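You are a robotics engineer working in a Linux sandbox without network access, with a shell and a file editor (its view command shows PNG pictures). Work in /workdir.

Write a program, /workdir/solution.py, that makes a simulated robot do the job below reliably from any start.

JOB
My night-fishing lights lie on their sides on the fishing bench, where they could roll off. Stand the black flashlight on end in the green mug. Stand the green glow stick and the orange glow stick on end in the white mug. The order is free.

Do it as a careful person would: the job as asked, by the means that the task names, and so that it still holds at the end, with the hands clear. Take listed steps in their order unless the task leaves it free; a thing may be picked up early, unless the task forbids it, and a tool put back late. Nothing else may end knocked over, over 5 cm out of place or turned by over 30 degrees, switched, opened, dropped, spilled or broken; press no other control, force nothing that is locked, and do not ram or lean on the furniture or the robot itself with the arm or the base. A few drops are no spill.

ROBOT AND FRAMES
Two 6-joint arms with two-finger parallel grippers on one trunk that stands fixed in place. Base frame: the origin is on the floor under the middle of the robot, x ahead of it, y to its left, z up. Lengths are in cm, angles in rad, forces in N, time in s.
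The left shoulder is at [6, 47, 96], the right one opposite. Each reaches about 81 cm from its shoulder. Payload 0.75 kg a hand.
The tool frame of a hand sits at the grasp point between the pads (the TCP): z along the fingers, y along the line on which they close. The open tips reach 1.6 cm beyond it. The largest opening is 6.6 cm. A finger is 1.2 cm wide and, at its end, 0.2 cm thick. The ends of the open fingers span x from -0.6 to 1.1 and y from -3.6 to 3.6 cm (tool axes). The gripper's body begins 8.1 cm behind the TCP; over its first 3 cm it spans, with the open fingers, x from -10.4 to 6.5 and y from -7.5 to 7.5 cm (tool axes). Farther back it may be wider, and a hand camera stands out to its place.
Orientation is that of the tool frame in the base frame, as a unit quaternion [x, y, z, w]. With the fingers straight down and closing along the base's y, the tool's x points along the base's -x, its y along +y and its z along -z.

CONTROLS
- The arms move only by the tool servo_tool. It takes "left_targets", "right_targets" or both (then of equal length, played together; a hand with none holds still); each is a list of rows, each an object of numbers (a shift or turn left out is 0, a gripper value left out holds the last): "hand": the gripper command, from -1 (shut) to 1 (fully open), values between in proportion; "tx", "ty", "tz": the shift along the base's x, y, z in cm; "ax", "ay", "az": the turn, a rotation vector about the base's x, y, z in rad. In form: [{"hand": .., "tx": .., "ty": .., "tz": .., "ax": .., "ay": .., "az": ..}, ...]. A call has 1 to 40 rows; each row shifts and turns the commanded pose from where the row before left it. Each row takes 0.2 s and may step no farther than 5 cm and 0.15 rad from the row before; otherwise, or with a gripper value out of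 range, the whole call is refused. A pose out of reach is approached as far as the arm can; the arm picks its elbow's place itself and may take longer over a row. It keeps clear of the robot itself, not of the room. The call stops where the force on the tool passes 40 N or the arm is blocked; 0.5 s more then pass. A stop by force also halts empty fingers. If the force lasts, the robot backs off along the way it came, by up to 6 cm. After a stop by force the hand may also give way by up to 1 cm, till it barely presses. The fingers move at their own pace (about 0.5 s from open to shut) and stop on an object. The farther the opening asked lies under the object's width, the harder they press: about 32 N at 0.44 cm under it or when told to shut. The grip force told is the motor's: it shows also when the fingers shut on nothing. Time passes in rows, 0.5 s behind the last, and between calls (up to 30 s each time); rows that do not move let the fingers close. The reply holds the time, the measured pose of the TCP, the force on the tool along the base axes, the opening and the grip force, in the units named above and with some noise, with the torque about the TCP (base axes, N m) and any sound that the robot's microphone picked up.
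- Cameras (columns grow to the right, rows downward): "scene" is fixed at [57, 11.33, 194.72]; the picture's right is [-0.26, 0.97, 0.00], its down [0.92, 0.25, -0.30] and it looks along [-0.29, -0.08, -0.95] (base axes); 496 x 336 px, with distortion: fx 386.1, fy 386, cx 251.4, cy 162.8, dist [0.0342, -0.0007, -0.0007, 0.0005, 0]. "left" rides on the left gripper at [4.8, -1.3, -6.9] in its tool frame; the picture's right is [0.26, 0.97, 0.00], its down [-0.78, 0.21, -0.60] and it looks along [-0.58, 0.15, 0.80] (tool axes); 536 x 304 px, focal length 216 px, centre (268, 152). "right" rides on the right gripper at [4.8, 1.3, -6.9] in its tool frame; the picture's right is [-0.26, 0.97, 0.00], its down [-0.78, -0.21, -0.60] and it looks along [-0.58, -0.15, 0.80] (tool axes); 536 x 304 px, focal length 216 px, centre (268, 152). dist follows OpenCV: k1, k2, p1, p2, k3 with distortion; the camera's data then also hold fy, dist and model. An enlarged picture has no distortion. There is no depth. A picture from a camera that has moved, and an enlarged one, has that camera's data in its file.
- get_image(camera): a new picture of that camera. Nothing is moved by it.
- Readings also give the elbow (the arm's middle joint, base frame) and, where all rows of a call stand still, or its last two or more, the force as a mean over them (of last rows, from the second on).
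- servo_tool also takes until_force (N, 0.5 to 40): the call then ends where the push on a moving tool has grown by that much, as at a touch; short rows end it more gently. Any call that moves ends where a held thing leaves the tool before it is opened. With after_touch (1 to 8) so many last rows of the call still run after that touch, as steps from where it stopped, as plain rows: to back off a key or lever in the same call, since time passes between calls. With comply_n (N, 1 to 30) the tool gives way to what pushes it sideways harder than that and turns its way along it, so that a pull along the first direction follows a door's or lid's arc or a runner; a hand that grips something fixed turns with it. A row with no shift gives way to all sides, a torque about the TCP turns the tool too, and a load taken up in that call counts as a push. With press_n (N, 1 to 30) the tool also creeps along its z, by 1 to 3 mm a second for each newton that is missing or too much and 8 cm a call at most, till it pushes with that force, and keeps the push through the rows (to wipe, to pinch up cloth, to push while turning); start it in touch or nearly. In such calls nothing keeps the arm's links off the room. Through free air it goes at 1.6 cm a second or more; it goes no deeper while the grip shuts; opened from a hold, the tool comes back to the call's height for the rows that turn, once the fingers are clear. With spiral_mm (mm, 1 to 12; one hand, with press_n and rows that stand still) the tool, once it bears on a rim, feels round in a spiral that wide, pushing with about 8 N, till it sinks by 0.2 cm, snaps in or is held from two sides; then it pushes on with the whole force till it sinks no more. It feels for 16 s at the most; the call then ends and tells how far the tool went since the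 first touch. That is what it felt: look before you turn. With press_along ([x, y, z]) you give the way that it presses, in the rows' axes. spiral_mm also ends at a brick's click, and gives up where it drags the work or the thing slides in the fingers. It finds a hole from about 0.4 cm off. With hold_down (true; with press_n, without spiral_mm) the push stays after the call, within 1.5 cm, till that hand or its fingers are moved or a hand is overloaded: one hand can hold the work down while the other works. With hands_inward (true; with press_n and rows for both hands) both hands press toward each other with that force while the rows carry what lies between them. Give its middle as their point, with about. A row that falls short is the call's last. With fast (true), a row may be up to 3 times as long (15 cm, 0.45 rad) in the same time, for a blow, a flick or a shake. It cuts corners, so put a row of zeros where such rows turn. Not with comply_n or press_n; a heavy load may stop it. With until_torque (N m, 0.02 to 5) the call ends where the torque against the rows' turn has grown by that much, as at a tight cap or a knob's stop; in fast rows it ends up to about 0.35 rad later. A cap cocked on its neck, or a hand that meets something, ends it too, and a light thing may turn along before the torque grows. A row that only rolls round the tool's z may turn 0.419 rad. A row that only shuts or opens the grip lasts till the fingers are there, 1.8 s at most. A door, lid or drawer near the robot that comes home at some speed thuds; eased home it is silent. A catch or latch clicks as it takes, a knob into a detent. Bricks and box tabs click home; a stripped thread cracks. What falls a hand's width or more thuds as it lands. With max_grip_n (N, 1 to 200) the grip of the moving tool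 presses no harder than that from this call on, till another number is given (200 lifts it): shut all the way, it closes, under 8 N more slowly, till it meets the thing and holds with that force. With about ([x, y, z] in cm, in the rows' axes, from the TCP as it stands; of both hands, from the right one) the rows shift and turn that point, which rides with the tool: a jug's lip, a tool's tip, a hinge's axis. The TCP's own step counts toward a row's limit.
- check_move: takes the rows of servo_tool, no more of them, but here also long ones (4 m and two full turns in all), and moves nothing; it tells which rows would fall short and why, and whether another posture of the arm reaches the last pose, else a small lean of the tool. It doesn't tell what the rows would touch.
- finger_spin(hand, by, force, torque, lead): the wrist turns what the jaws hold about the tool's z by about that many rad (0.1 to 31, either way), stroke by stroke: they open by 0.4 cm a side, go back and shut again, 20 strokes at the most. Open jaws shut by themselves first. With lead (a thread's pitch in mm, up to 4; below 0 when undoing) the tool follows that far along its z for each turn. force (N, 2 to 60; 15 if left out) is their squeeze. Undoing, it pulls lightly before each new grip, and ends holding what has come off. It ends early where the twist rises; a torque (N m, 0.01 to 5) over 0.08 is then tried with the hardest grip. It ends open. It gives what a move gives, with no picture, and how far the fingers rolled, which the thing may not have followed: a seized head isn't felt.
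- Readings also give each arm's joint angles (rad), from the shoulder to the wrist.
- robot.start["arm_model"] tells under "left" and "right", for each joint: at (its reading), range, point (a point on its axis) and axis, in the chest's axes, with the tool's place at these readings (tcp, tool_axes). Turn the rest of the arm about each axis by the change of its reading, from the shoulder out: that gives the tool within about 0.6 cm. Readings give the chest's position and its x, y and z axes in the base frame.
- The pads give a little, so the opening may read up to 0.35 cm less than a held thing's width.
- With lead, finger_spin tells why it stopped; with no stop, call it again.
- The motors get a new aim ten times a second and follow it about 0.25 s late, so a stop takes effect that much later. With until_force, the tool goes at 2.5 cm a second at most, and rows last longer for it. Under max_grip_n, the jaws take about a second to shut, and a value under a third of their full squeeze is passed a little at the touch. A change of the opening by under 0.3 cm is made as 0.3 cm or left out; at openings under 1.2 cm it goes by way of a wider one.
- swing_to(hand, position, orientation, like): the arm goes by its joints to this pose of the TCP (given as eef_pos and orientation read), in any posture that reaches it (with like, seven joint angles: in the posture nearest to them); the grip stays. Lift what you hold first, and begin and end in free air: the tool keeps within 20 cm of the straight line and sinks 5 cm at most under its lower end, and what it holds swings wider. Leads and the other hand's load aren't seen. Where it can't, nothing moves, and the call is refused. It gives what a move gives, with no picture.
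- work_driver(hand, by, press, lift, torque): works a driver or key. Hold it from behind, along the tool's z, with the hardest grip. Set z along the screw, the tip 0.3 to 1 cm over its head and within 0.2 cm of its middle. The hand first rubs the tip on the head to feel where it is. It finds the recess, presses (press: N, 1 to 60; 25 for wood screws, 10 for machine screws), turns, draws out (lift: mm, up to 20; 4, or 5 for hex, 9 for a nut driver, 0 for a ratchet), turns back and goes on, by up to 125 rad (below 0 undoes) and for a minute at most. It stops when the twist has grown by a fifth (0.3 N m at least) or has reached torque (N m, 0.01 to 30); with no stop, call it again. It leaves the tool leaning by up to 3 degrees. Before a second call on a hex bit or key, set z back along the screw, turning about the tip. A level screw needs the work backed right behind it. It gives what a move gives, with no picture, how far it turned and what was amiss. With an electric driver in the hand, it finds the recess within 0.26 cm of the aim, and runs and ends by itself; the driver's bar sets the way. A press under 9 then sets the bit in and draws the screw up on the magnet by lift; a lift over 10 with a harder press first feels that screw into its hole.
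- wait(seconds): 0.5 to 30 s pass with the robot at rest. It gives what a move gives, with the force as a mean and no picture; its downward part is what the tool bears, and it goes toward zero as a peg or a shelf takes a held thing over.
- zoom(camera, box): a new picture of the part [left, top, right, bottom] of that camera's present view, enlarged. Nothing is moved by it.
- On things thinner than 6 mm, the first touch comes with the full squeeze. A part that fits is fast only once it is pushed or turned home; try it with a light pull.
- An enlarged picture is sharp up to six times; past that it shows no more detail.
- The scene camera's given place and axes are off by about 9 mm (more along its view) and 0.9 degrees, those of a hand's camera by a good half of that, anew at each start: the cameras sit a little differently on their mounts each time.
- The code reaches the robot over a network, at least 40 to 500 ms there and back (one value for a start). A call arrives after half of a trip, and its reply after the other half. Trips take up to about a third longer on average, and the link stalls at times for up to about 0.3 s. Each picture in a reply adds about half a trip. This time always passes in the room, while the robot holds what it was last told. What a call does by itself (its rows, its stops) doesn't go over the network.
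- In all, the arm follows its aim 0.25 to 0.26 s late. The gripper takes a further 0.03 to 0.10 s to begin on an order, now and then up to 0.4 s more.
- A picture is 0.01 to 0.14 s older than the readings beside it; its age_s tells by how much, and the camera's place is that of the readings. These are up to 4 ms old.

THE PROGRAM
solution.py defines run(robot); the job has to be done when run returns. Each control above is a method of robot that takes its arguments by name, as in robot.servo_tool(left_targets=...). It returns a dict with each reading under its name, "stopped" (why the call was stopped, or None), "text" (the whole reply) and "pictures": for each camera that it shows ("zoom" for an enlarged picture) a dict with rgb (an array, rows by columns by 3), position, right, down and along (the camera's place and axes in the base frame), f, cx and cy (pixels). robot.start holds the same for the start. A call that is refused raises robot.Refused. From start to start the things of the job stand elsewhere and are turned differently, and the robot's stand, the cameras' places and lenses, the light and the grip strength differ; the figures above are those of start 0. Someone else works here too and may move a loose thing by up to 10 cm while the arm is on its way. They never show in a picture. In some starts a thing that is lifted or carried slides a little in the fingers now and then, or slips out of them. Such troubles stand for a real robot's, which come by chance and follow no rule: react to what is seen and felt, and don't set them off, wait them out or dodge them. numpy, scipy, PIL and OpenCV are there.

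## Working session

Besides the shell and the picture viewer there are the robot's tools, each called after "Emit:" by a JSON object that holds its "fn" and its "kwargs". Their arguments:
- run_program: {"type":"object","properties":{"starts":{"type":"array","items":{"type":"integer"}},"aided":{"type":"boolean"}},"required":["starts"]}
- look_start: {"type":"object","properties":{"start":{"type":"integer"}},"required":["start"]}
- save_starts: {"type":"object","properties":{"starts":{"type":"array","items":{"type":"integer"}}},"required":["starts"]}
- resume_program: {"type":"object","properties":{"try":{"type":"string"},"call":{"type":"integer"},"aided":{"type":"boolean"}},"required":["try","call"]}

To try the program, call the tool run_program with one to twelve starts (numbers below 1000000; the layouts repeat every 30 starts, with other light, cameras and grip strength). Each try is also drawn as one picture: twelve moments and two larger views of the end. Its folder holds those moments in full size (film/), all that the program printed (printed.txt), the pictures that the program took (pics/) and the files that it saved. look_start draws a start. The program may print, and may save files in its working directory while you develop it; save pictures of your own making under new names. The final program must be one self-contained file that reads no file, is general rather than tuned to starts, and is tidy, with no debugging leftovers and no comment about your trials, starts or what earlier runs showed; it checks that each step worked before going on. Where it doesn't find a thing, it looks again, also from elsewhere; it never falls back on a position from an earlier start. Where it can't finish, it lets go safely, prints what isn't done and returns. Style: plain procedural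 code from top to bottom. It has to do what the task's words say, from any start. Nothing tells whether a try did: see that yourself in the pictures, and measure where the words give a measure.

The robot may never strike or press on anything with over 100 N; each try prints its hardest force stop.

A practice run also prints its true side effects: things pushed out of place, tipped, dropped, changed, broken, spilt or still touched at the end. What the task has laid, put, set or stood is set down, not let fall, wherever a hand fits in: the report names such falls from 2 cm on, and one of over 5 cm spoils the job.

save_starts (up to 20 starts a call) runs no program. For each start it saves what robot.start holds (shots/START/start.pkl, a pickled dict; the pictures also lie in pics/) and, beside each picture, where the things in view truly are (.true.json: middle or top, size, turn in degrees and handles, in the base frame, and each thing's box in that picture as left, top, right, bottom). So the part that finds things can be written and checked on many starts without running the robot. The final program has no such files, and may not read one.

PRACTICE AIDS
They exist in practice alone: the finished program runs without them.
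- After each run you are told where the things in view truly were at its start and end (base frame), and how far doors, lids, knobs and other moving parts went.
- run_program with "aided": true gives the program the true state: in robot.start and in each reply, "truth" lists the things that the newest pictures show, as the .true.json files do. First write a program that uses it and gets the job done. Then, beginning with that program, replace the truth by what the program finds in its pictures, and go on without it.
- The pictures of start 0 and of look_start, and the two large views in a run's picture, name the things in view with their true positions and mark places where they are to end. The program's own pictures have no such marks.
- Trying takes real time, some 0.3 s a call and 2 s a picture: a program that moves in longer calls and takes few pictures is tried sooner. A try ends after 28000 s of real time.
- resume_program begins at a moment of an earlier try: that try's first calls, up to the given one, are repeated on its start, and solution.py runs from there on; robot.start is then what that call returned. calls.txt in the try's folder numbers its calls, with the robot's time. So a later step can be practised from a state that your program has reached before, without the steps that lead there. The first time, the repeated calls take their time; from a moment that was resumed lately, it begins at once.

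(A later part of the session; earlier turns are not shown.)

View /workdir/dev/v.png

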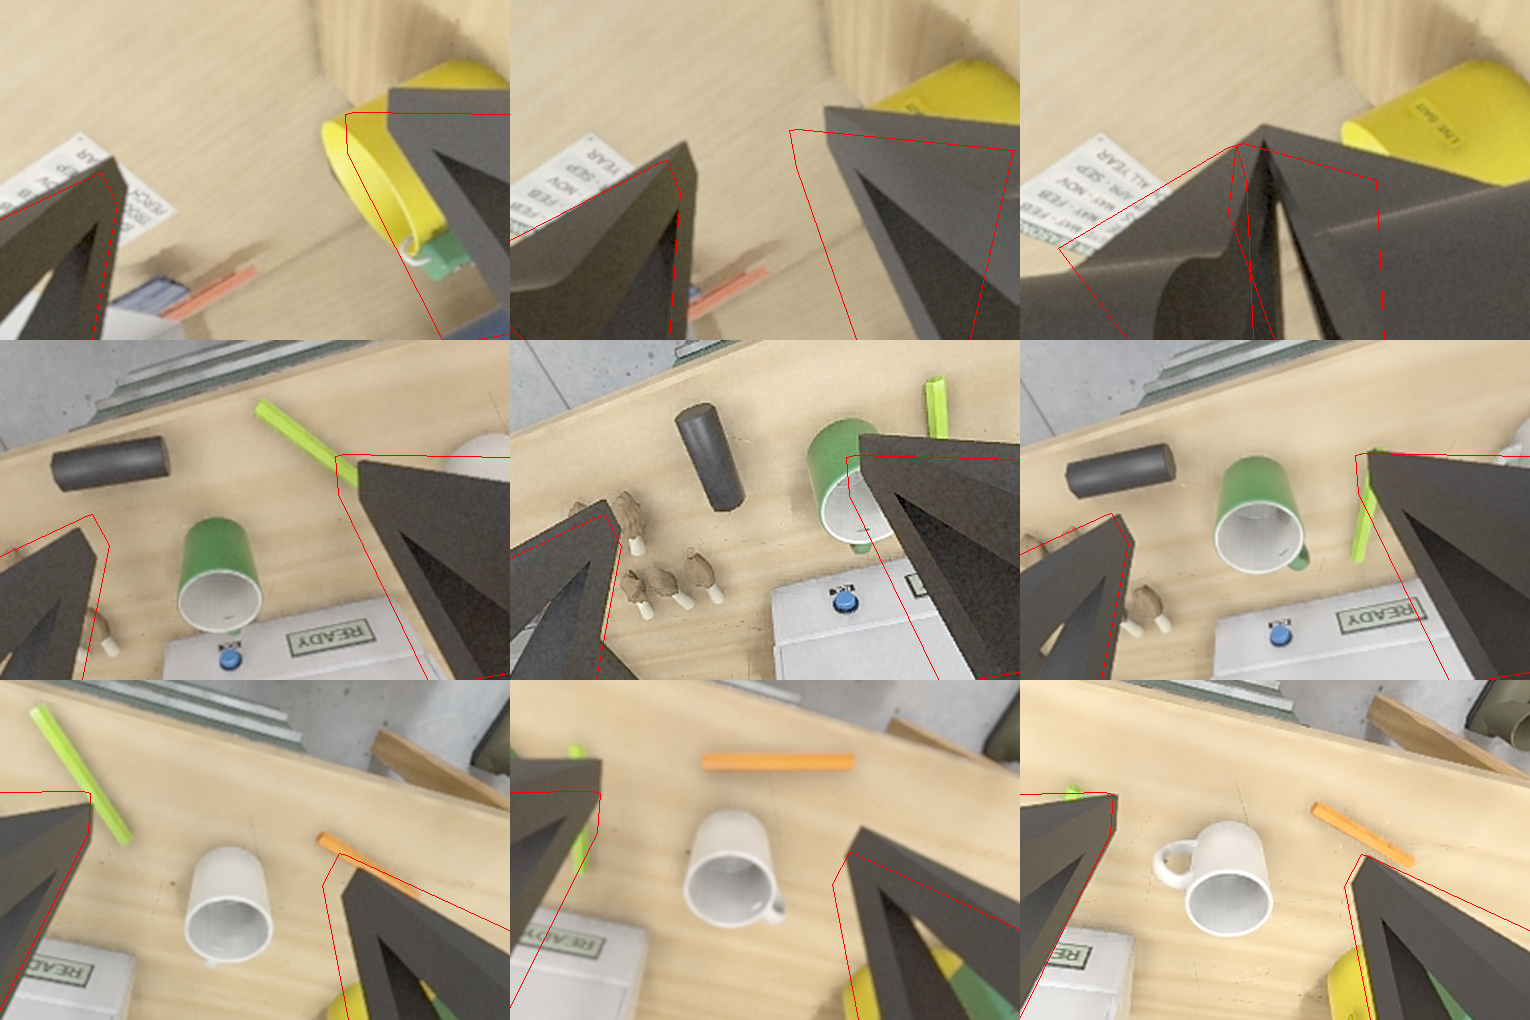

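```bash
cd /workdir; mkdir -p src; cat > src/a_head.py <<'E'
"""Stand the flashlight in the green mug and both glow sticks in the white mug.

Each light is gripped near one end with the hand leaning back, so that a quarter
turn leaves it hanging upright with the hand camera looking down along it.  The
scene camera gives the rough layout; the hand camera guides the last centimetres.
Lengths are in cm and angles in rad.  A pose is a pair (position, rotation matrix).
"""
import itertools

import cv2
import numpy as np
from scipy.ndimage import map_coordinates
from scipy.spatial.transform import Rotation

UP = np.array([0.0, 0.0, 1.0])
BENCH = 88.0
MUG_RADIUS, MUG_BORE = 3.9, 3.5
MUG_RIM, MUG_FLOOR = BENCH + 9.5, BENCH + 0.7

# The lights are prisms; radius is taken over the corners, rest is the lying axis height.
LIGHTS = {
    "flashlight": dict(length=10.0, radius=2.0, sides=8, rest=1.9, mug="green mug"),
    "green stick": dict(length=14.0, radius=0.8, sides=6, rest=0.7, mug="white mug"),
    "orange stick": dict(length=14.0, radius=0.8, sides=6, rest=0.7, mug="white mug"),
}
MUGS = ("green mug", "white mug")


# ---------------------------------------------------------------- geometry

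def turn(vector):
    return Rotation.from_rotvec(vector).as_matrix()


def turn_vector(matrix):
    return Rotation.from_matrix(matrix).as_rotvec()


def unit(vector):
    return vector / np.linalg.norm(vector, axis=-1, keepdims=True)


def level(heading):
    return np.stack([np.cos(heading), np.sin(heading), 0 * heading], -1)


def ring(radius, count=48, start=0.0):
    return radius * level(start + np.arange(count) * 2 * np.pi / count)


def place(pose, points):
    """Points of a body frame in the base frame."""
    return pose[0] + np.asarray(points) @ pose[1].T


def chain(outer, inner):
    return place(outer, inner[0]), outer[1] @ inner[1]


def inverse(pose):
    return -pose[1].T @ pose[0], pose[1].T


def lying(centre, heading):
    """Pose of a lying light: z runs along it and y across it, level with the bench."""
    along = level(heading)
    return np.array(centre, float), np.column_stack([-UP, np.cross(UP, along), along])


def light_corners(name):
    light = LIGHTS[name]
    face = ring(light["radius"], light["sides"], np.pi / light["sides"])
    return np.vstack([face - UP * light["length"] / 2, face + UP * light["length"] / 2])


def finger_corners(side, opening, back=-3.2):
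    """One finger in the tool frame, from its tip back to z = back."""
    corners = []
    for z in (1.6, back):
        depth = 1.6 - z
        for x in (-0.55 - 0.3 * depth, 0.55 + 0.3 * depth):
            for y in (0.1 + 0.06 * depth, 0.3 + 0.42 * depth):
                corners.append([x, side * (opening / 2 + y), z])
    return np.array(corners)

E
cat > src/b_vision.py <<'E'

# ---------------------------------------------------------------- pictures

def ramp(value, low, high):
    return np.clip((value - low) / (high - low), 0, 1)


def make_view(picture):
    """A picture's camera data and its colour cues, each taken relative to the bench's wood."""
    logs = np.log(cv2.GaussianBlur(picture["rgb"].astype(np.float32), (0, 0), 0.6) + 10)
    r, g, b = logs.transpose(2, 0, 1)
    greenish = g - r
    wood = (r - b > 0.2) & (r - b < 0.7) & (greenish < 0.02) & (greenish > -0.3) & (r > 4.8)
    wood_colour = np.median(logs[wood], 0) if wood.sum() > 500 else np.log([200, 170, 122])
    r, g, b = (logs - wood_colour.astype(np.float32)).transpose(2, 0, 1)
    bright, warm, cool = (r + g + b) / 3, r - b, (g + b) / 2 - r
    cues = {
        "flashlight": ramp(-bright, 0.25, 1.2) * ramp(g - r, 0.45, 0.3) * ramp(warm, 0.3, 0.1),
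        "green stick": ramp(warm + g - b, 0.3, 1.3) * ramp(greenish, -0.15, -0.03) * ramp(warm, 0.0, 0.15),
        "orange stick": ramp(warm, 0.15, 0.8) * ramp(g - r, -0.02, -0.15) * ramp(r, -0.5, -0.25),
        "green": ramp(g - r, 0.25, 0.45) * ramp(warm, 0.25, 0.1),
        "grey": ramp(warm, -0.12, -0.25) * ramp(g - r, 0.4, 0.28) * ramp(bright, -1.3, -1.0),
        "wood": ramp(cool, 0.16, 0.08) * ramp(warm, 0.4, 0.28) * ramp(g - r, 0.16, 0.08) * ramp(bright, -0.9, -0.7),
        "cool": ramp(cool, 0.0, 0.28),
        "shade": -bright,
    }
    axes = np.column_stack([picture["right"], picture["down"], picture["along"]])
    return dict(picture, cues=cues, hidden=np.zeros(wood.shape, np.uint8),
                pose=(np.array(picture["position"]), Rotation.from_matrix(axes).as_matrix()))


def project(view, points):
    """Columns and rows at which points of the base frame show."""
    local = place(inverse(view["pose"]), points)
    depth = np.maximum(local[..., 2], 0.3)
    x, y = local[..., 0] / depth, local[..., 1] / depth
    if "dist" in view:
        k1, k2, p1, p2, k3 = view["dist"]
        rr = np.minimum(x * x + y * y, 2.0)
        scale = 1 + rr * (k1 + rr * (k2 + rr * k3))
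        x, y = (x * scale + 2 * p1 * x * y + p2 * (rr + 2 * x * x),
                y * scale + 2 * p2 * x * y + p1 * (rr + 2 * y * y))
    return np.stack([view["cx"] - 0.5 + view["f"] * x, view["cy"] - 0.5 + view.get("fy", view["f"]) * y], -1)


def sample(image, pixels, outside=0.0):
    return map_coordinates(image, [pixels[..., 1], pixels[..., 0]], order=1, cval=outside, output=np.float32)


def hide(view, points, margin=3):
    """Mark the part of the view that a convex body covers."""
    hull = cv2.convexHull(np.clip(project(view, points), -1e4, 1e4).round().astype(np.int32))
    cv2.fillConvexPoly(view["hidden"], hull, 1)
    cv2.polylines(view["hidden"], [hull], True, 1, 2 * margin + 1)


def silhouette(view, pose, corners, cue, count=100):
    """Points spread over a convex body's outline, with their outward directions in the picture."""
    pixels = project(view, place(pose, corners))
    order = cv2.convexHull(pixels.astype(np.float32), returnPoints=False).ravel()
    edges = pixels[np.roll(order, -1)] - pixels[order]
    ends = np.r_[0, np.cumsum(np.linalg.norm(edges, axis=1))]
    spots = np.interp((np.arange(count) + 0.5) / count * ends[-1], ends, np.arange(len(ends)))
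    edge, part = spots.astype(int), (spots % 1)[:, None]
    first, second = corners[order[edge]], corners[np.roll(order, -1)[edge]]
    depths = [np.maximum(place(chain(inverse(view["pose"]), pose), c)[:, 2:], 0.3) for c in (first, second)]
    part = part * depths[0] / (part * depths[0] + (1 - part) * depths[1])
    outward = unit(edges[edge][:, ::-1] * [1, -1])
    return first + part * (second - first), outward, cue


def find_edges(view, pose, outline, reach):
    """Search across an outline for the steepest fall of its cue; gives offsets and weights."""
    points, outward, cue = outline
    steps = np.arange(-reach - 1.5, reach + 1.6, 0.5)
    pixels = project(view, place(pose, points))[:, None] + steps[:, None] * outward[:, None]
    profile = sample(view["cues"][cue], pixels)
    covered = sample(view["hidden"], pixels, 1.0) > 0
    fall = np.where(covered[:, :-4] | covered[:, 4:], 0, profile[:, :-4] - profile[:, 4:])
    steps = steps[2:-2]
    best = 1 + np.argmax((fall * (1 - 0.3 * (steps / reach) ** 2))[:, 1:-1], 1)
    before, peak, after = (fall[np.arange(len(best)), best + k] for k in (-1, 0, 1))
    shift = np.clip(0.5 * (before - after) / np.minimum(before - 2 * peak + after, -1e-6), -1, 1)
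    return steps[best] + 0.5 * shift, ramp(peak, 0.08, 0.3), ~covered[:, covered.shape[1] // 2]


def fit_pose(view, outlines, pose, shift_sd, turn_sd, reach):
    """Move a pose until its outlines lie on the picture's edges.

    shift_sd (base axes) and turn_sd (body axes) say how far it may be from the given pose.
    Gives the pose and the number of outline points on an edge, over all and over the unhidden ones.
    """
    def moved(x):
        return pose[0] + x[:3], pose[1] @ turn(x[3:])

    stiffness = 1 / np.r_[np.ones(3) * shift_sd, np.ones(3) * turn_sd]
    x = np.zeros(6)
    for span in np.maximum(2.5, reach * 0.7 ** np.arange(9)):
        parts = outlines(moved(x))
        found = [find_edges(view, moved(x), part, span) for part in parts]
        points, outward = (np.vstack([part[k] for part in parts]) for k in (0, 1))
        offset, strength, visible = (np.concatenate([part[k] for part in found]) for k in range(3))

        def across(x):
            return np.sum(project(view, place(moved(x), points)) * outward, 1)

        goal = across(x) + offset
        for tolerance in (span, span / 2.5, span / 5, span / 5):
            miss = goal - across(x)
            slope = np.column_stack([(across(x + 1e-4 * e) - across(x)) / 1e-4 for e in np.eye(6)])
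            weight = strength / (1 + (miss / tolerance) ** 2) / span ** 2
            x = x + np.linalg.solve(slope.T @ (weight[:, None] * slope) + np.diag(stiffness ** 2),
                                    slope.T @ (weight * miss) - stiffness ** 2 * x)
    on_edge = np.sum((strength > 0.3) & (abs(goal - across(x)) < 1.2))
    return moved(x), on_edge / len(points), on_edge / max(visible.sum(), 1)


def fit_light(view, name, pose, shift_sd, tilt_sd, reach):
    """Fit a light's prism, trying it both on a face and on an edge."""
    corners = light_corners(name)
    fits = [fit_pose(view, lambda at: [silhouette(view, at, corners, name)], (pose[0], pose[1] @ turn(roll * UP)),
                     shift_sd, [tilt_sd, tilt_sd, 0.15], reach)
            for roll in (0, np.pi / LIGHTS[name]["sides"])]
    return max(fits, key=lambda fit: fit[1])


def fit_mug(view, pose, shift_sd, tilt_sd, reach):
    """Fit a mug by its outline and the edge of its floor; its frame is at the middle of the rim."""
    body = np.vstack([ring(MUG_RADIUS), ring(MUG_RADIUS) - UP * (MUG_RIM - BENCH)])
    floor = ring(MUG_BORE) - UP * (MUG_RIM - MUG_FLOOR)

    def outlines(at):
        points, outward, cue = silhouette(view, at, floor, "shade", 50)
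        eye = place(inverse(at), view["pose"][0])
        at_rim = points + (eye - points) * (points[:, 2:] / (points[:, 2:] - eye[2]))
        seen = np.linalg.norm(at_rim, axis=1) < MUG_BORE - 0.3
        return [silhouette(view, at, body, "cool"), (points[seen], outward[seen], cue)]

    return fit_pose(view, outlines, pose, shift_sd, [tilt_sd, tilt_sd, 1e-3], reach)


def overhead(view, cue, height, area, cell):
    """A cue mapped onto a level plane, with the mask of what the camera sees of that plane."""
    x, y = np.meshgrid(np.arange(area[0], area[1], cell), np.arange(area[2], area[3], cell), indexing="ij")
    points = np.dstack([x, y, np.full(x.shape, height)])
    pixels = project(view, points)
    seen = (sample(view["hidden"], pixels, 1.0) == 0).astype(np.float32)
    return sample(view["cues"][cue], pixels) * seen, seen, points


def mean_under(image, shape):
    return cv2.filter2D(image, -1, shape.astype(np.float32) / shape.sum(), borderType=cv2.BORDER_CONSTANT)


def spot_light(view, name, area, cell=0.25):
    """The likeliest place of a lying light within an area, or None."""
    light = LIGHTS[name]
    colour, seen, points = overhead(view, name, BENCH + light["rest"], area, cell)
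    wood = overhead(view, "wood", BENCH + light["rest"], area, cell)[0]
    grid = np.mgrid[-44:45, -44:45] * cell
    best, pose = 0.45, None
    for heading in np.arange(0, np.pi, np.pi / 36):
        along = abs(grid[0] * np.cos(heading) + grid[1] * np.sin(heading)) - light["length"] / 2
        across = abs(grid[1] * np.cos(heading) - grid[0] * np.sin(heading)) - light["radius"]
        gap = np.maximum(along, across)
        body, border = gap < -0.15, (gap > 0.7) & (gap < 2.0)
        score = mean_under(colour, body) - mean_under(colour, border)
        score *= ramp(mean_under(wood, border) / (mean_under(seen, border) + 0.05), 0.15, 0.45)
        at = np.unravel_index(np.argmax(score), score.shape)
        if score[at] > best:
            best, pose = score[at], lying(points[at], heading)
    return pose


def spot_mug(view, name, area, cell=0.2):
    """The likeliest place of a mug's rim within an area, or None."""
    grey, seen, points = overhead(view, "grey", MUG_RIM, area, cell)
    wood, green, shade = (overhead(view, cue, MUG_RIM, area, cell)[0] for cue in ("wood", "green", "shade"))
    radius = np.hypot(*np.mgrid[-40:41, -40:41]) * cell

    def band(image, inner, outer):
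        shape = (radius >= inner) & (radius < outer)
        return mean_under(image, shape) / np.maximum(mean_under(seen, shape), 0.4)

    lip = band(shade, 2.6, 3.3) - band(shade, MUG_BORE, MUG_RADIUS - 0.1)
    score = band(grey, 0, 3.4) * ramp(band(wood + green, 4.2, 5.2), 0.1, 0.9) * (0.6 + 0.4 * ramp(lip, -0.2, 0.4))
    is_green = band(green, 3.6, 7.5) > 0.02
    score *= is_green == (name == "green mug")
    at = np.unravel_index(np.argmax(score), score.shape)
    return (points[at], np.eye(3)) if score[at] > 0.25 else None

E
cat > dev/load.py <<'E'
import glob, pickle, json, time
exec(''.join(open(f).read() for f in sorted(glob.glob('/workdir/src/*.py'))))
np.set_printoptions(precision=2,suppress=True,linewidth=200)
def shot(s): return pickle.load(open(f'/workdir/shots/{s}/start.pkl','rb'))
def named(T):
    o={}
    st=sorted([t for t in T if t['name']=='glow stick'],key=lambda t:t['centre'][1]); mg=sorted([t for t in T if t['name']=='mug'],key=lambda t:t['centre'][1])
    for t in T:
        if t['name']=='flashlight': o['flashlight']=lying(t['centre'],np.radians(t['yaw']))
    if len(st)==2:
        for n,t in zip(('green stick','orange stick'),st): o[n]=lying(t['centre'],np.radians(t['yaw']))
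    if len(mg)==2:
        for n,t in zip(MUGS,mg):
            a=np.radians(t['yaw']); c=np.array(t['centre'])-1.87*level(a); c[2]=MUG_RIM; o[n]=(c,turn(a*UP))
    return o
def truth(s): return named(json.load(open(f'/workdir/shots/{s}/pics/000_scene.true.json'))['things'])
def drawhull(im,view,pose,corners,col=(255,0,255),K=1):
    px=(project(view,place(pose,corners))+.5)*K-.5
    cv2.polylines(im,[cv2.convexHull((np.clip(px,-1e4,1e4)*8).astype(np.int32))],True,col,1,cv2.LINE_AA,3)
def tile(ims,n,path='/workdir/dev/v.png'):
    H=max(i.shape[0] for i in ims); W=max(i.shape[1] for i in ims); o=np.zeros((H*((len(ims)+n-1)//n),W*n,3),np.uint8)
    for k,i in enumerate(ims):
        if i.ndim==2: i=np.dstack([np.clip(i*255,0,255).astype(np.uint8)]*3)
        o[k//n*H:k//n*H+i.shape[0],k%n*W:k%n*W+i.shape[1]]=i
    cv2.imwrite(path,o[:,:,::-1])
E
cat > dev/t_scene.py <<'E'
import sys; exec(open('/workdir/dev/load.py').read())
for s in range(int(sys.argv[1]),int(sys.argv[2])):
    v=make_view(shot(s)['pictures']['scene']); T=truth(s); t=time.time(); F={}
    for n in list(LIGHTS)+list(MUGS):
        A=(22,74,-58,56)
        p=spot_light(v,n,A) if n in LIGHTS else spot_mug(v,n,A)
        if p is None: F[n]=None; continue
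        F[n]=fit_light(v,n,p,[1,1,.03],.02,3) if n in LIGHTS else fit_mug(v,p,[1,1,.03],.01,3)
    E={n:F[n][0][0][:2]-T[n][0][:2] for n in F if F[n]}; m=np.median(list(E.values()),0)
    print(s,'off',np.round(m,1),' '.join(f"{n[:7]}:{np.linalg.norm(E[n]-m):.1f}/{F[n][2]:.2f}" if F[n] else n+':NONE' for n in F),round(time.time()-t,1))
E
python3 dev/t_scene.py 0 40
```

```text
0 off [0.4 1.4] flashli:0.0/0.97 green s:0.2/0.97 orange :0.2/0.71 green m:0.5/0.65 white m:0.3/0.75 2.3
1 off [ 0.3 -0.2] flashli:0.1/0.97 green s:0.0/0.97 orange :0.2/0.98 green m:0.1/0.69 white m:0.3/0.73 2.3
2 off [0.6 0.2] flashli:0.2/0.92 green s:0.0/0.96 orange :0.5/0.86 green m:0.2/0.59 white m:0.3/0.87 2.3
3 off [-0.3 -1. ] flashli:39.6/0.16 green s:0.1/0.96 orange :0.2/0.93 green m:0.2/0.65 white m:0.0/0.69 2.3
4 off [ 3.  -2.7] flashli:0.2/0.95 green s:2.4/0.76 orange :0.6/0.99 green m:0.6/0.58 white m:0.4/0.79 2.3
5 off [-1.4  0.2] flashli:0.2/0.97 green s:0.1/0.96 orange :0.6/1.00 green m:0.1/0.64 white m:0.2/0.82 2.2
6 off [-0.6  1.1] flashli:42.2/0.63 green s:2.3/0.80 orange :0.2/0.97 green m:0.3/0.60 white m:0.2/0.83 2.2
7 off [ 0.7 -0.7] flashli:0.5/0.49 green s:0.2/0.69 orange :0.4/0.69 green mug:NONE white m:0.2/0.75 2.2
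8 off [ 0.2 -0.2] flashli:0.4/1.00 green s:0.0/0.93 orange :0.7/0.82 green m:0.7/0.68 white m:0.6/0.81 2.2
9 off [-0.9 -0.9] flashli:0.2/0.76 green s:0.0/0.86 orange :0.4/0.95 green m:0.0/0.74 white m:0.4/0.85 2.2
10 off [0.7 0.4] flashli:0.0/1.00 green s:0.0/0.73 orange stick:NONE green m:5.1/0.36 white m:0.4/0.85 2.1
11 off [ 1.1 -0.6] flashli:0.2/0.95 green s:0.2/0.99 orange :0.4/0.58 green m:0.0/0.56 white m:0.3/0.50 2.2
12 off [0.3 0.7] flashli:0.2/0.78 green s:0.2/0.68 orange :0.3/0.50 green mug:NONE white m:23.3/0.30 2.2
13 off [ 1.9 -0. ] flashli:1.5/0.50 green s:0.4/0.86 orange :0.5/0.99 green mug:NONE white m:0.4/0.88 2.2
14 off [-2.   2.9] flashli:0.1/0.99 green s:0.1/1.00 orange stick:NONE green mug:NONE white m:0.3/0.73 2.2
15 off [-0.8  0.4] flashli:0.7/0.95 green s:0.2/0.80 orange :0.5/0.78 green m:0.5/0.56 white m:0.4/0.94 2.3
16 off [-1.3 -1.5] flashli:0.1/0.98 green s:0.0/0.75 orange :0.3/0.79 green m:0.2/0.65 white m:0.5/0.70 2.3
17 off [-0.8  0.9] flashli:0.4/0.97 green s:0.0/0.83 orange :0.2/0.98 green m:0.4/0.95 white m:21.3/0.94 2.2
18 off [-1.2  0.2] flashli:1.0/0.55 green s:0.1/0.76 orange :0.1/1.00 green m:0.1/0.73 white m:0.3/0.94 2.3
19 off [-0.2 -0.5] flashli:0.4/0.69 green s:0.2/0.74 orange :0.5/1.00 green m:0.4/0.66 white m:32.2/0.67 2.3
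20 off [0.9 2.2] flashli:0.1/0.78 green s:0.0/0.97 orange :0.3/1.00 green m:0.2/0.83 white m:0.1/0.84 2.3
21 off [ 0.5 -1. ] flashli:0.0/0.97 green s:0.1/0.96 orange :0.2/1.00 green m:0.3/0.53 white m:0.4/0.66 2.4
22 off [-1.8 -0.5] flashli:0.5/0.99 green s:0.1/0.97 orange :0.4/0.98 green m:0.0/0.54 white m:0.3/0.65 2.4
23 off [1.2 1. ] flashli:0.3/0.96 green s:0.1/0.89 orange :0.6/0.64 green m:0.5/0.58 white m:0.2/0.59 2.5
24 off [0.1 0.7] flashli:0.4/0.89 green s:0.0/0.84 orange :1.0/0.78 green m:0.4/0.83 white m:0.3/0.90 2.7
25 off [-0.5  0.3] flashli:0.7/0.87 green s:0.2/0.88 orange :0.3/0.51 green m:0.0/0.48 white m:0.4/0.65 2.7
26 off [0.4 0.9] flashli:0.4/0.97 green s:0.1/0.86 orange :0.2/0.96 green m:0.2/0.63 white m:0.1/0.73 2.7
27 off [-1.   1.6] flashli:0.3/0.84 green s:0.2/0.86 orange :0.2/0.94 green m:0.2/0.55 white m:0.3/0.76 2.5
28 off [2.  2.9] flashli:1.0/0.57 green s:0.5/0.76 orange :0.1/0.74 green m:0.2/0.60 white m:0.5/0.63 2.6
29 off [ 0.4 -0.8] flashli:0.1/0.99 green s:0.2/0.98 orange :0.4/1.00 green m:0.2/0.81 white m:28.5/0.36 2.5
30 off [0.3 1.5] flashli:0.3/0.78 green s:0.2/0.78 orange :0.1/0.88 green m:0.5/0.62 white m:0.3/0.61 2.5
31 off [0.2 0.2] flashli:0.2/1.00 green s:0.1/1.00 orange :0.6/1.00 green m:0.3/0.64 white m:0.3/0.84 2.5
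32 off [ 0.  -0.5] flashli:0.1/0.97 green s:0.1/0.90 orange :0.0/0.69 green m:0.2/0.64 white m:0.2/0.88 2.5
33 off [ 1.5 -3.1] flashli:77.2/0.27 green s:2.6/0.92 orange stick:NONE green m:12.2/0.07 white m:24.8/0.66 2.4
34 off [ 1. -1.] flashli:0.4/0.54 green s:0.0/0.78 orange :0.7/1.00 green m:0.6/0.70 white m:0.6/0.59 2.5
35 off [-0.1  0.3] flashli:8.6/0.16 green s:0.2/0.80 orange :0.3/0.97 green m:0.4/0.63 white m:0.0/0.71 2.5
36 off [0.4 0. ] flashli:0.3/0.90 green s:0.1/0.73 orange :0.7/0.93 green m:0.1/0.54 white m:0.7/0.81 2.5
37 off [-0.8 -1.2] flashli:0.6/0.74 green s:0.0/0.63 orange :0.7/0.64 green m:0.8/0.70 white m:0.5/0.72 2.6
38 off [0.7 0.6] flashli:0.4/1.00 green s:0.0/1.00 orange :0.4/0.91 green m:0.5/0.86 white m:0.5/0.84 2.5
39 off [-0.1  1.7] flashli:0.3/0.99 green s:0.1/0.73 orange :0.2/0.99 green m:0.0/0.58 white m:0.4/0.91 2.5
```

```bash
cd /workdir; cat > dev/t_cues.py <<'E'
import sys; exec(open('/workdir/dev/load.py').read())
ims=[]
for s in map(int,sys.argv[1:]):
    v=make_view(shot(s)['pictures']['scene']); A=(24,70,-52,42); c=.25
    P=overhead(v,'wood',92,A,c)[2]; px=project(v,P)
    ims.append(np.dstack([sample(v['rgb'][...,k].astype(np.float32),px) for k in range(3)]).astype(np.uint8))
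    for trio in(('orange stick','green stick','flashlight'),('wood','green','grey')):
        ims.append((255*np.dstack([sample(v['cues'][k],px) for k in trio])).astype(np.uint8))
    ims.append(sample(v['cues']['cool'],px))
tile(ims,4)
E
python3 dev/t_cues.py 7 12 13 17 19 6
```

```text
(no output)
```

View /workdir/dev/v.png

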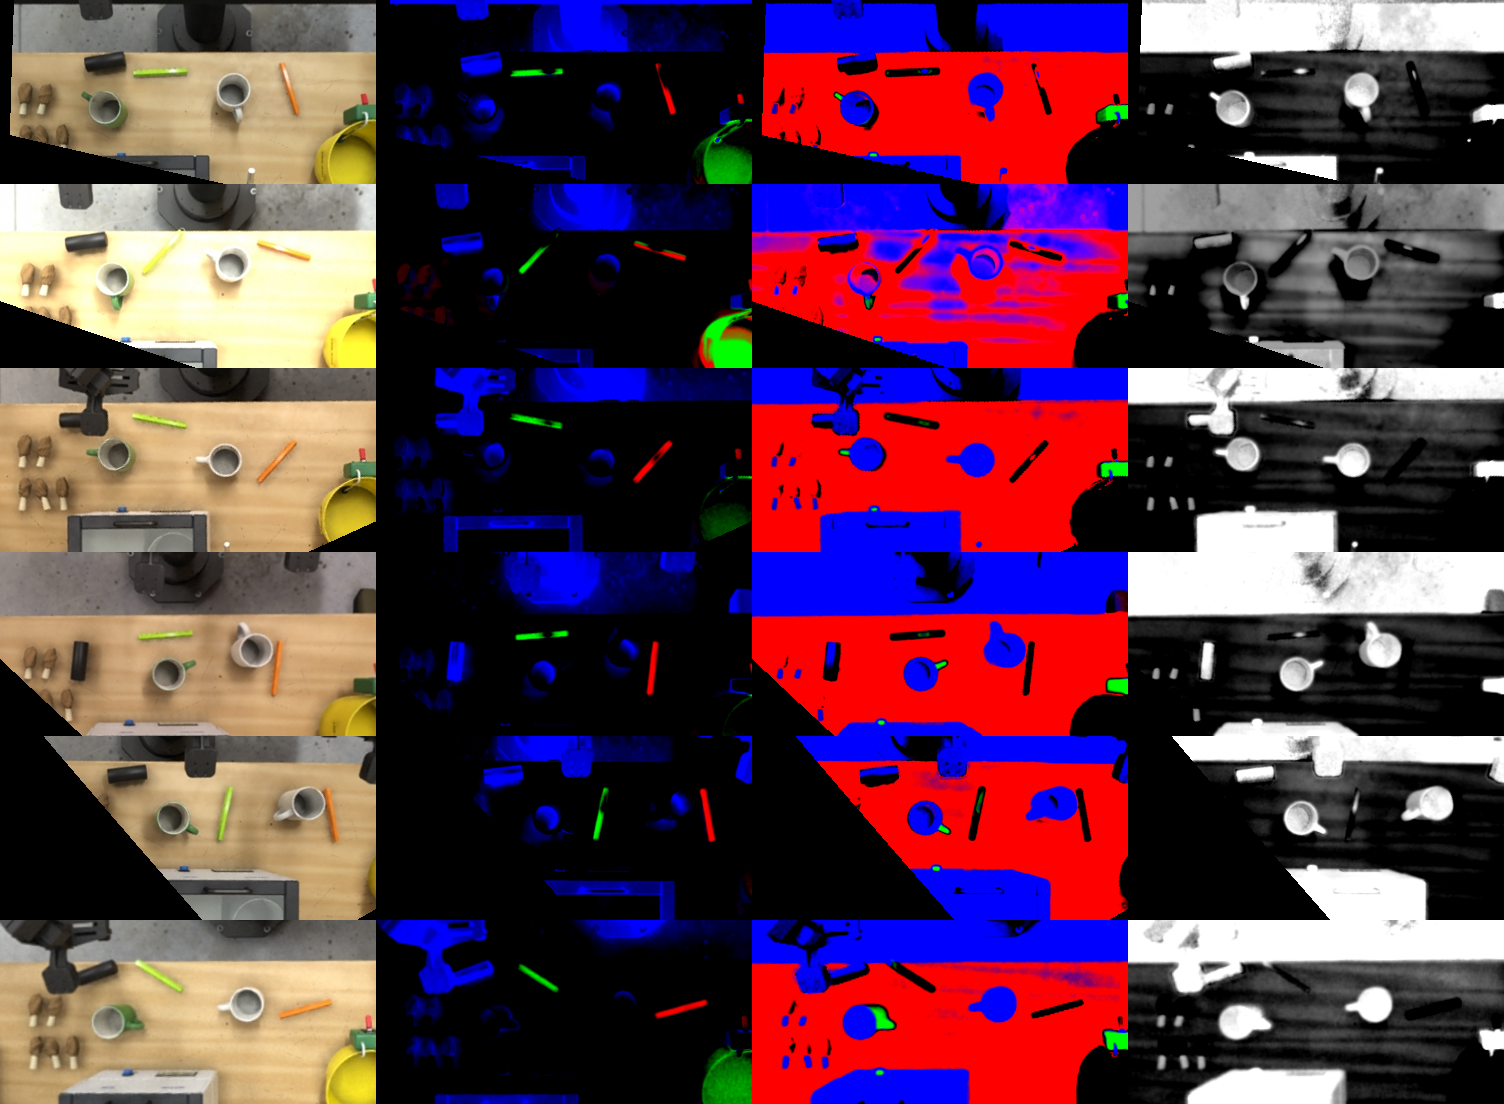

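```bash
cd /workdir
python3 - <<'E'
s=open('src/b_vision.py').read()
a=s.index('def make_view'); b=s.index('def project')
s=s[:a]+'''def make_view(picture):
    """A picture's camera data and its colour cues, each taken relative to the bench's wood."""
    rgb = cv2.GaussianBlur(picture["rgb"].astype(np.float32), (0, 0), 0.6)
    greenish = np.log((rgb[..., 1] + 10) / (rgb[..., 0] + 10))
    # Where wood is overexposed, its red and green are restored from its blue.
    burnt = ramp(rgb[..., :1], 246, 252) * ramp(rgb[..., 2:], 238, 222)
    rgb += burnt * np.maximum(rgb[..., 2:] * np.float32([1.6, 1.38, 1]) - rgb, 0)
    logs = np.log(rgb + 10)
    r, g, b = logs.transpose(2, 0, 1)
    wood = (r - b > 0.3) & (r - b < 0.7) & (g < r) & (g > r - 0.3) & (r > 4.8)
    wood_colour = np.median(logs[wood], 0) if wood.sum() > 500 else np.log([200, 170, 122])
    r, g, b = (logs - wood_colour.astype(np.float32)).transpose(2, 0, 1)
    bright, warm, cool = (r + g + b) / 3, r - b, (g + b) / 2 - r
    cues = {
        "flashlight": ramp(-bright, 0.25, 1.2) * ramp(g - r, 0.45, 0.3) * ramp(warm, 0.3, 0.1),
        "green stick": ramp(warm + g - b, 0.2, 1.2) * ramp(greenish, -0.12, -0.02) * ramp(warm, 0.0, 0.15),
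        "orange stick": ramp(warm, 0.1, 0.75) * ramp(greenish, -0.15, -0.28) * ramp(r, -0.6, -0.35),
        "green": ramp(g - r, 0.25, 0.45) * ramp(warm, 0.25, 0.1),
        "grey": ramp(warm, -0.12, -0.25) * ramp(g - r, 0.4, 0.28),
        "wood": ramp(cool, 0.16, 0.08) * ramp(warm, 0.4, 0.28) * ramp(g - r, 0.16, 0.08) * ramp(bright, -0.9, -0.7),
        "cool": ramp(cool, 0.0, 0.28),
        "shade": -bright,
    }
    axes = np.column_stack([picture["right"], picture["down"], picture["along"]])
    return dict(picture, cues=cues, hidden=np.zeros(wood.shape, np.uint8),
                pose=(np.array(picture["position"]), Rotation.from_matrix(axes).as_matrix()))


'''+s[b:]
a=s.index('def spot_mug')
s=s[:a]+'''def spot_mugs(view, area, count, cell=0.2):
    """The likeliest places of mug rims within an area: a bright lip round grey, in the midst of wood."""
    grey, seen, points = overhead(view, "grey", MUG_RIM, area, cell)
    wood, green, shade = (overhead(view, cue, MUG_RIM, area, cell)[0] for cue in ("wood", "green", "shade"))
    radius = np.hypot(*np.mgrid[-27:28, -27:28]) * cell

    def band(image, inner, outer):
        shape = (radius >= inner) & (radius < outer)
        return mean_under(image, shape) / np.maximum(mean_under(seen, shape), 0.3)

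    lip = band(np.minimum(shade, 0.5), 2.6, 3.3) - band(np.minimum(shade, 0.5), MUG_BORE, MUG_RADIUS - 0.1)
    score = band(grey, 2.2, 3.5) * ramp(band(wood + green, 4.1, 5.0), 0.1, 0.9) * (0.5 + ramp(lip, -0.2, 0.4) / 2)
    poses = []
    while len(poses) < count and score.max() > 0.15:
        centre = points[np.unravel_index(np.argmax(score), score.shape)]
        poses.append((centre, np.eye(3)))
        score[np.linalg.norm(points - centre, axis=2) < 2 * MUG_BORE] = 0
    return poses

'''
open('src/b_vision.py','w').write(s)
E
cat > dev/t_scene.py <<'E'
import sys; exec(open('/workdir/dev/load.py').read())
for s in range(int(sys.argv[1]),int(sys.argv[2])):
    v=make_view(shot(s)['pictures']['scene']); T=truth(s); A=(22,74,-58,56)
    o=[]
    for p in spot_mugs(v,A,4):
        f=fit_mug(v,p,[1,1,.03],.01,3); d=min(np.linalg.norm((f[0][0]-T[n][0])[:2]) for n in MUGS)
        o.append(f'{d:.1f}/{f[2]:.2f}')
    print(s,*o,end=' | ' if s%3<2 else '\n')
E
python3 dev/t_scene.py 0 40; python3 dev/t_cues.py 12 21
```

```text
0 1.2/0.74 1.0/0.65 19.3/0.28 21.7/0.20 | 1 0.2/0.75 0.4/0.69 24.6/0.39 22.1/0.21 | 2 0.5/0.87 0.5/0.59 51.3/0.00 21.9/0.30
3 0.9/0.65 1.0/0.69 10.0/0.24 7.5/0.23 | 4 4.6/0.60 3.7/0.78 25.9/0.37 20.2/0.35 | 5 1.2/0.64 1.4/0.82 30.5/0.12 50.7/0.20
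6 1.5/0.60 1.2/0.81 30.0/0.07 14.9/0.36 | 7 0.8/0.75 0.7/0.66 22.4/0.36 15.5/0.35 | 8 0.5/0.81 0.7/0.68 21.0/0.27 16.2/0.29
9 1.3/0.73 0.9/0.85 10.9/0.30 13.7/0.24 | 10 1.2/0.85 9.7/0.37 1.4/0.53 11.0/0.10 | 11 1.2/0.56 1.3/0.50 18.2/0.21 23.7/0.16
12 1.2/0.55 0.8/0.65 23.8/0.21 18.3/0.25 | 13 1.6/0.87 1.9/0.69 7.7/0.22 19.7/0.29 | 14 3.7/0.73 3.5/0.60 15.2/0.36 19.5/0.23
15 0.9/0.94 1.2/0.56 16.8/0.35 31.7/0.04 | 16 1.9/0.70 2.1/0.65 20.7/0.28 23.4/0.34 | 17 1.6/0.94 1.6/0.87 19.5/0.42 21.3/0.42
18 1.3/0.73 1.4/0.94 49.2/0.18 15.3/0.20 | 19 0.4/0.65 0.6/0.89 18.5/0.15 14.3/0.17 | 20 2.2/0.81 2.4/0.85 19.2/0.07 19.2/0.35
21 1.3/0.52 1.2/0.69 22.8/0.35 24.3/0.06 | 22 1.7/0.64 1.9/0.54 19.2/0.37 23.0/0.09 | 23 1.6/0.59 1.3/0.58 19.7/0.29 24.8/0.29
24 0.8/0.84 0.4/0.90 18.2/0.31 15.0/0.24 | 25 0.8/0.64 0.6/0.48 16.9/0.29 21.9/0.29 | 26 1.1/0.72 0.9/0.64 19.2/0.17 22.4/0.07
27 1.8/0.77 2.1/0.55 16.2/0.50 13.9/0.18 | 28 3.0/0.64 3.4/0.59 18.6/0.27 33.4/0.22 | 29 0.9/0.81 26.0/0.36 0.6/0.57 17.5/0.28
30 1.3/0.62 1.1/0.62 20.9/0.38 8.4/0.11 | 31 0.5/0.83 0.1/0.64 25.3/0.29 38.0/0.18 | 32 0.7/0.65 0.7/0.89 11.5/0.27 24.2/0.30
33 0.9/0.78 0.8/0.66 10.1/0.33 6.8/0.29 | 34 0.9/0.59 1.9/0.70 21.6/0.32 23.3/0.20 | 35 0.3/0.63 0.3/0.70 14.0/0.20 21.8/0.30
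36 0.3/0.54 1.0/0.82 17.5/0.45 31.2/0.03 | 37 1.4/0.72 2.2/0.70 21.1/0.26 18.0/0.25 | 38 0.7/0.87 1.1/0.86 20.7/0.32 17.5/0.31
39 2.1/0.91 1.7/0.58 21.7/0.31 15.8/0.13 | 
```

```bash
cd /workdir; cat > dev/t_finger.py <<'E'
import sys; exec(open('/workdir/dev/load.py').read())
from scipy.optimize import least_squares
def corners(P,side,w,back=-2.5):
    o=[]
    for z in (1.6,back):
        d=1.6-z
        for x in (P[0]-P[1]*d,P[2]+P[3]*d):
            for y in (P[4]+P[5]*d,P[6]+P[7]*d): o.append([x,side*(w/2+y),z])
    return np.array(o)
P=np.array([-.55,.3,.55,.3,.1,.06,.3,.42])
def outl(v,at,P,w):
    o=[]
    for s in(-1,1):
        p,n,c=silhouette(v,at,corners(P,s,w),'flashlight',120); k=p[:,2]>-2.2; o.append((p[k],n[k],c))
    return o
D=[]
for s in range(40):
    d=shot(s)
    for h in('left','right'):
        D.append((make_view(d['pictures'][h]),(np.array(d[h+'_eef_pos']),Rotation.from_quat(d[h+'_orientation']).as_matrix()),6.6,(s,h)))
for it in range(4):
    G=[];Q=[]
    for v,T,w,tag in D:
        f=fit_pose(v,lambda at:outl(v,at,P,w),T,0.6,0.01,28); Q.append(f[2])
        if f[2]<0.55: continue
        pts=[];
        for s,part in zip((-1,1),outl(v,f[0],P,w)):
            off,st,vis=find_edges(v,f[0],part,3); px=project(v,place(f[0],part[0]))+off[:,None]*part[1]
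            pts.append(px[st>.6])
        G.append((v,T,w,f[0],pts))
    print(it,len(G),np.percentile(Q,[5,25,50,75]))
    def dist(v,at,P,w,pts):
        o=[]
        for s,px in zip((-1,1),pts):
            uv=project(v,place(at,corners(P,s,w,-4))); uv=uv[cv2.convexHull(uv.astype(np.float32),returnPoints=False).ravel()]
            e=np.roll(uv,-1,0)-uv; n=unit(e[:,::-1]*[1,-1]); o.append((px@n.T-(uv*n).sum(1)).max(1))
        return np.concatenate(o)
    def res(z):
        o=[(z[:8]-[-.55,.3,.55,.3,.1,.06,.3,.42])/.2]
        for i,(v,T,w,at,pts) in enumerate(G):
            x=z[8+6*i:14+6*i]; o+= [x[:3]/.4*2,x[3:]/.008*2,dist(v,chain(T,(x[:3],turn(x[3:]))),z[:8],w,pts)*.5]
        return np.concatenate(o)
    z=np.r_[P,np.concatenate([np.r_[chain(inverse(T),at)[0],turn_vector(chain(inverse(T),at)[1])] for v,T,w,at,pts in G])]
    from scipy.sparse import lil_matrix
    S=lil_matrix((len(res(z)),len(z))); S[:,:8]=1; k=8
    for i,g in enumerate(G): m=6+sum(map(len,g[4])); S[k:k+m,8+6*i:14+6*i]=1; k+=m
    r=least_squares(res,z,jac_sparsity=S,loss='soft_l1',x_scale='jac',max_nfev=25); P=r.x[:8]; X=r.x[8:].reshape(-1,6)
    np.set_printoptions(precision=3); print(P,'mean',X.mean(0),'sd',X.std(0),'rms',np.median(abs(r.fun))*2)
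print([(D[i][3],round(Q[i],2)) for i in np.argsort(Q)[:12]])
E
time python3 dev/t_finger.py
```

```text
0 3 [0.31 0.4  0.47 0.51]
[-0.595  0.343  0.427  0.201 -0.117  0.096  0.226  0.471] mean [-0.108 -0.193 -0.283 -0.    -0.     0.002] sd [0.172 0.444 0.583 0.001 0.001 0.004] rms 0.19130780053315277
1 78 [0.656 0.778 0.864 0.894]
[-0.228  0.347  0.755  0.201  0.025  0.094  0.169  0.45 ] mean [-0.016  0.008 -0.051  0.001 -0.    -0.001] sd [0.467 0.353 0.491 0.002 0.003 0.005] rms 0.2071937931125376
2 79 [0.701 0.878 0.953 0.979]
[-0.198  0.348  0.784  0.201  0.037  0.093  0.175  0.45 ] mean [ 0.002  0.013 -0.07   0.001 -0.    -0.001] sd [0.463 0.357 0.489 0.002 0.002 0.005] rms 0.19862520461654753
3 79 [0.72  0.885 0.949 0.979]
[-0.196  0.35   0.785  0.2    0.037  0.094  0.169  0.451] mean [ 0.006  0.007 -0.082  0.001 -0.    -0.001] sd [0.471 0.36  0.509 0.002 0.002 0.004] rms 0.19788607934665237
[((29, 'right'), np.float64(0.47)), ((34, 'left'), np.float64(0.7)), ((37, 'left'), np.float64(0.7)), ((2, 'left'), np.float64(0.72)), ((13, 'left'), np.float64(0.72)), ((37, 'right'), np.float64(0.72)), ((5, 'left'), np.float64(0.73)), ((32, 'left'), np.float64(0.73)), ((35, 'left'), np.float64(0.74)), ((22, 'left'), np.float64(0.77)), ((38, 'right'), np.float64(0.79)), ((4, 'left'), np.float64(0.79))]
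real	0m12.944s
user	0m15.332s
sys	0m0.555s
```

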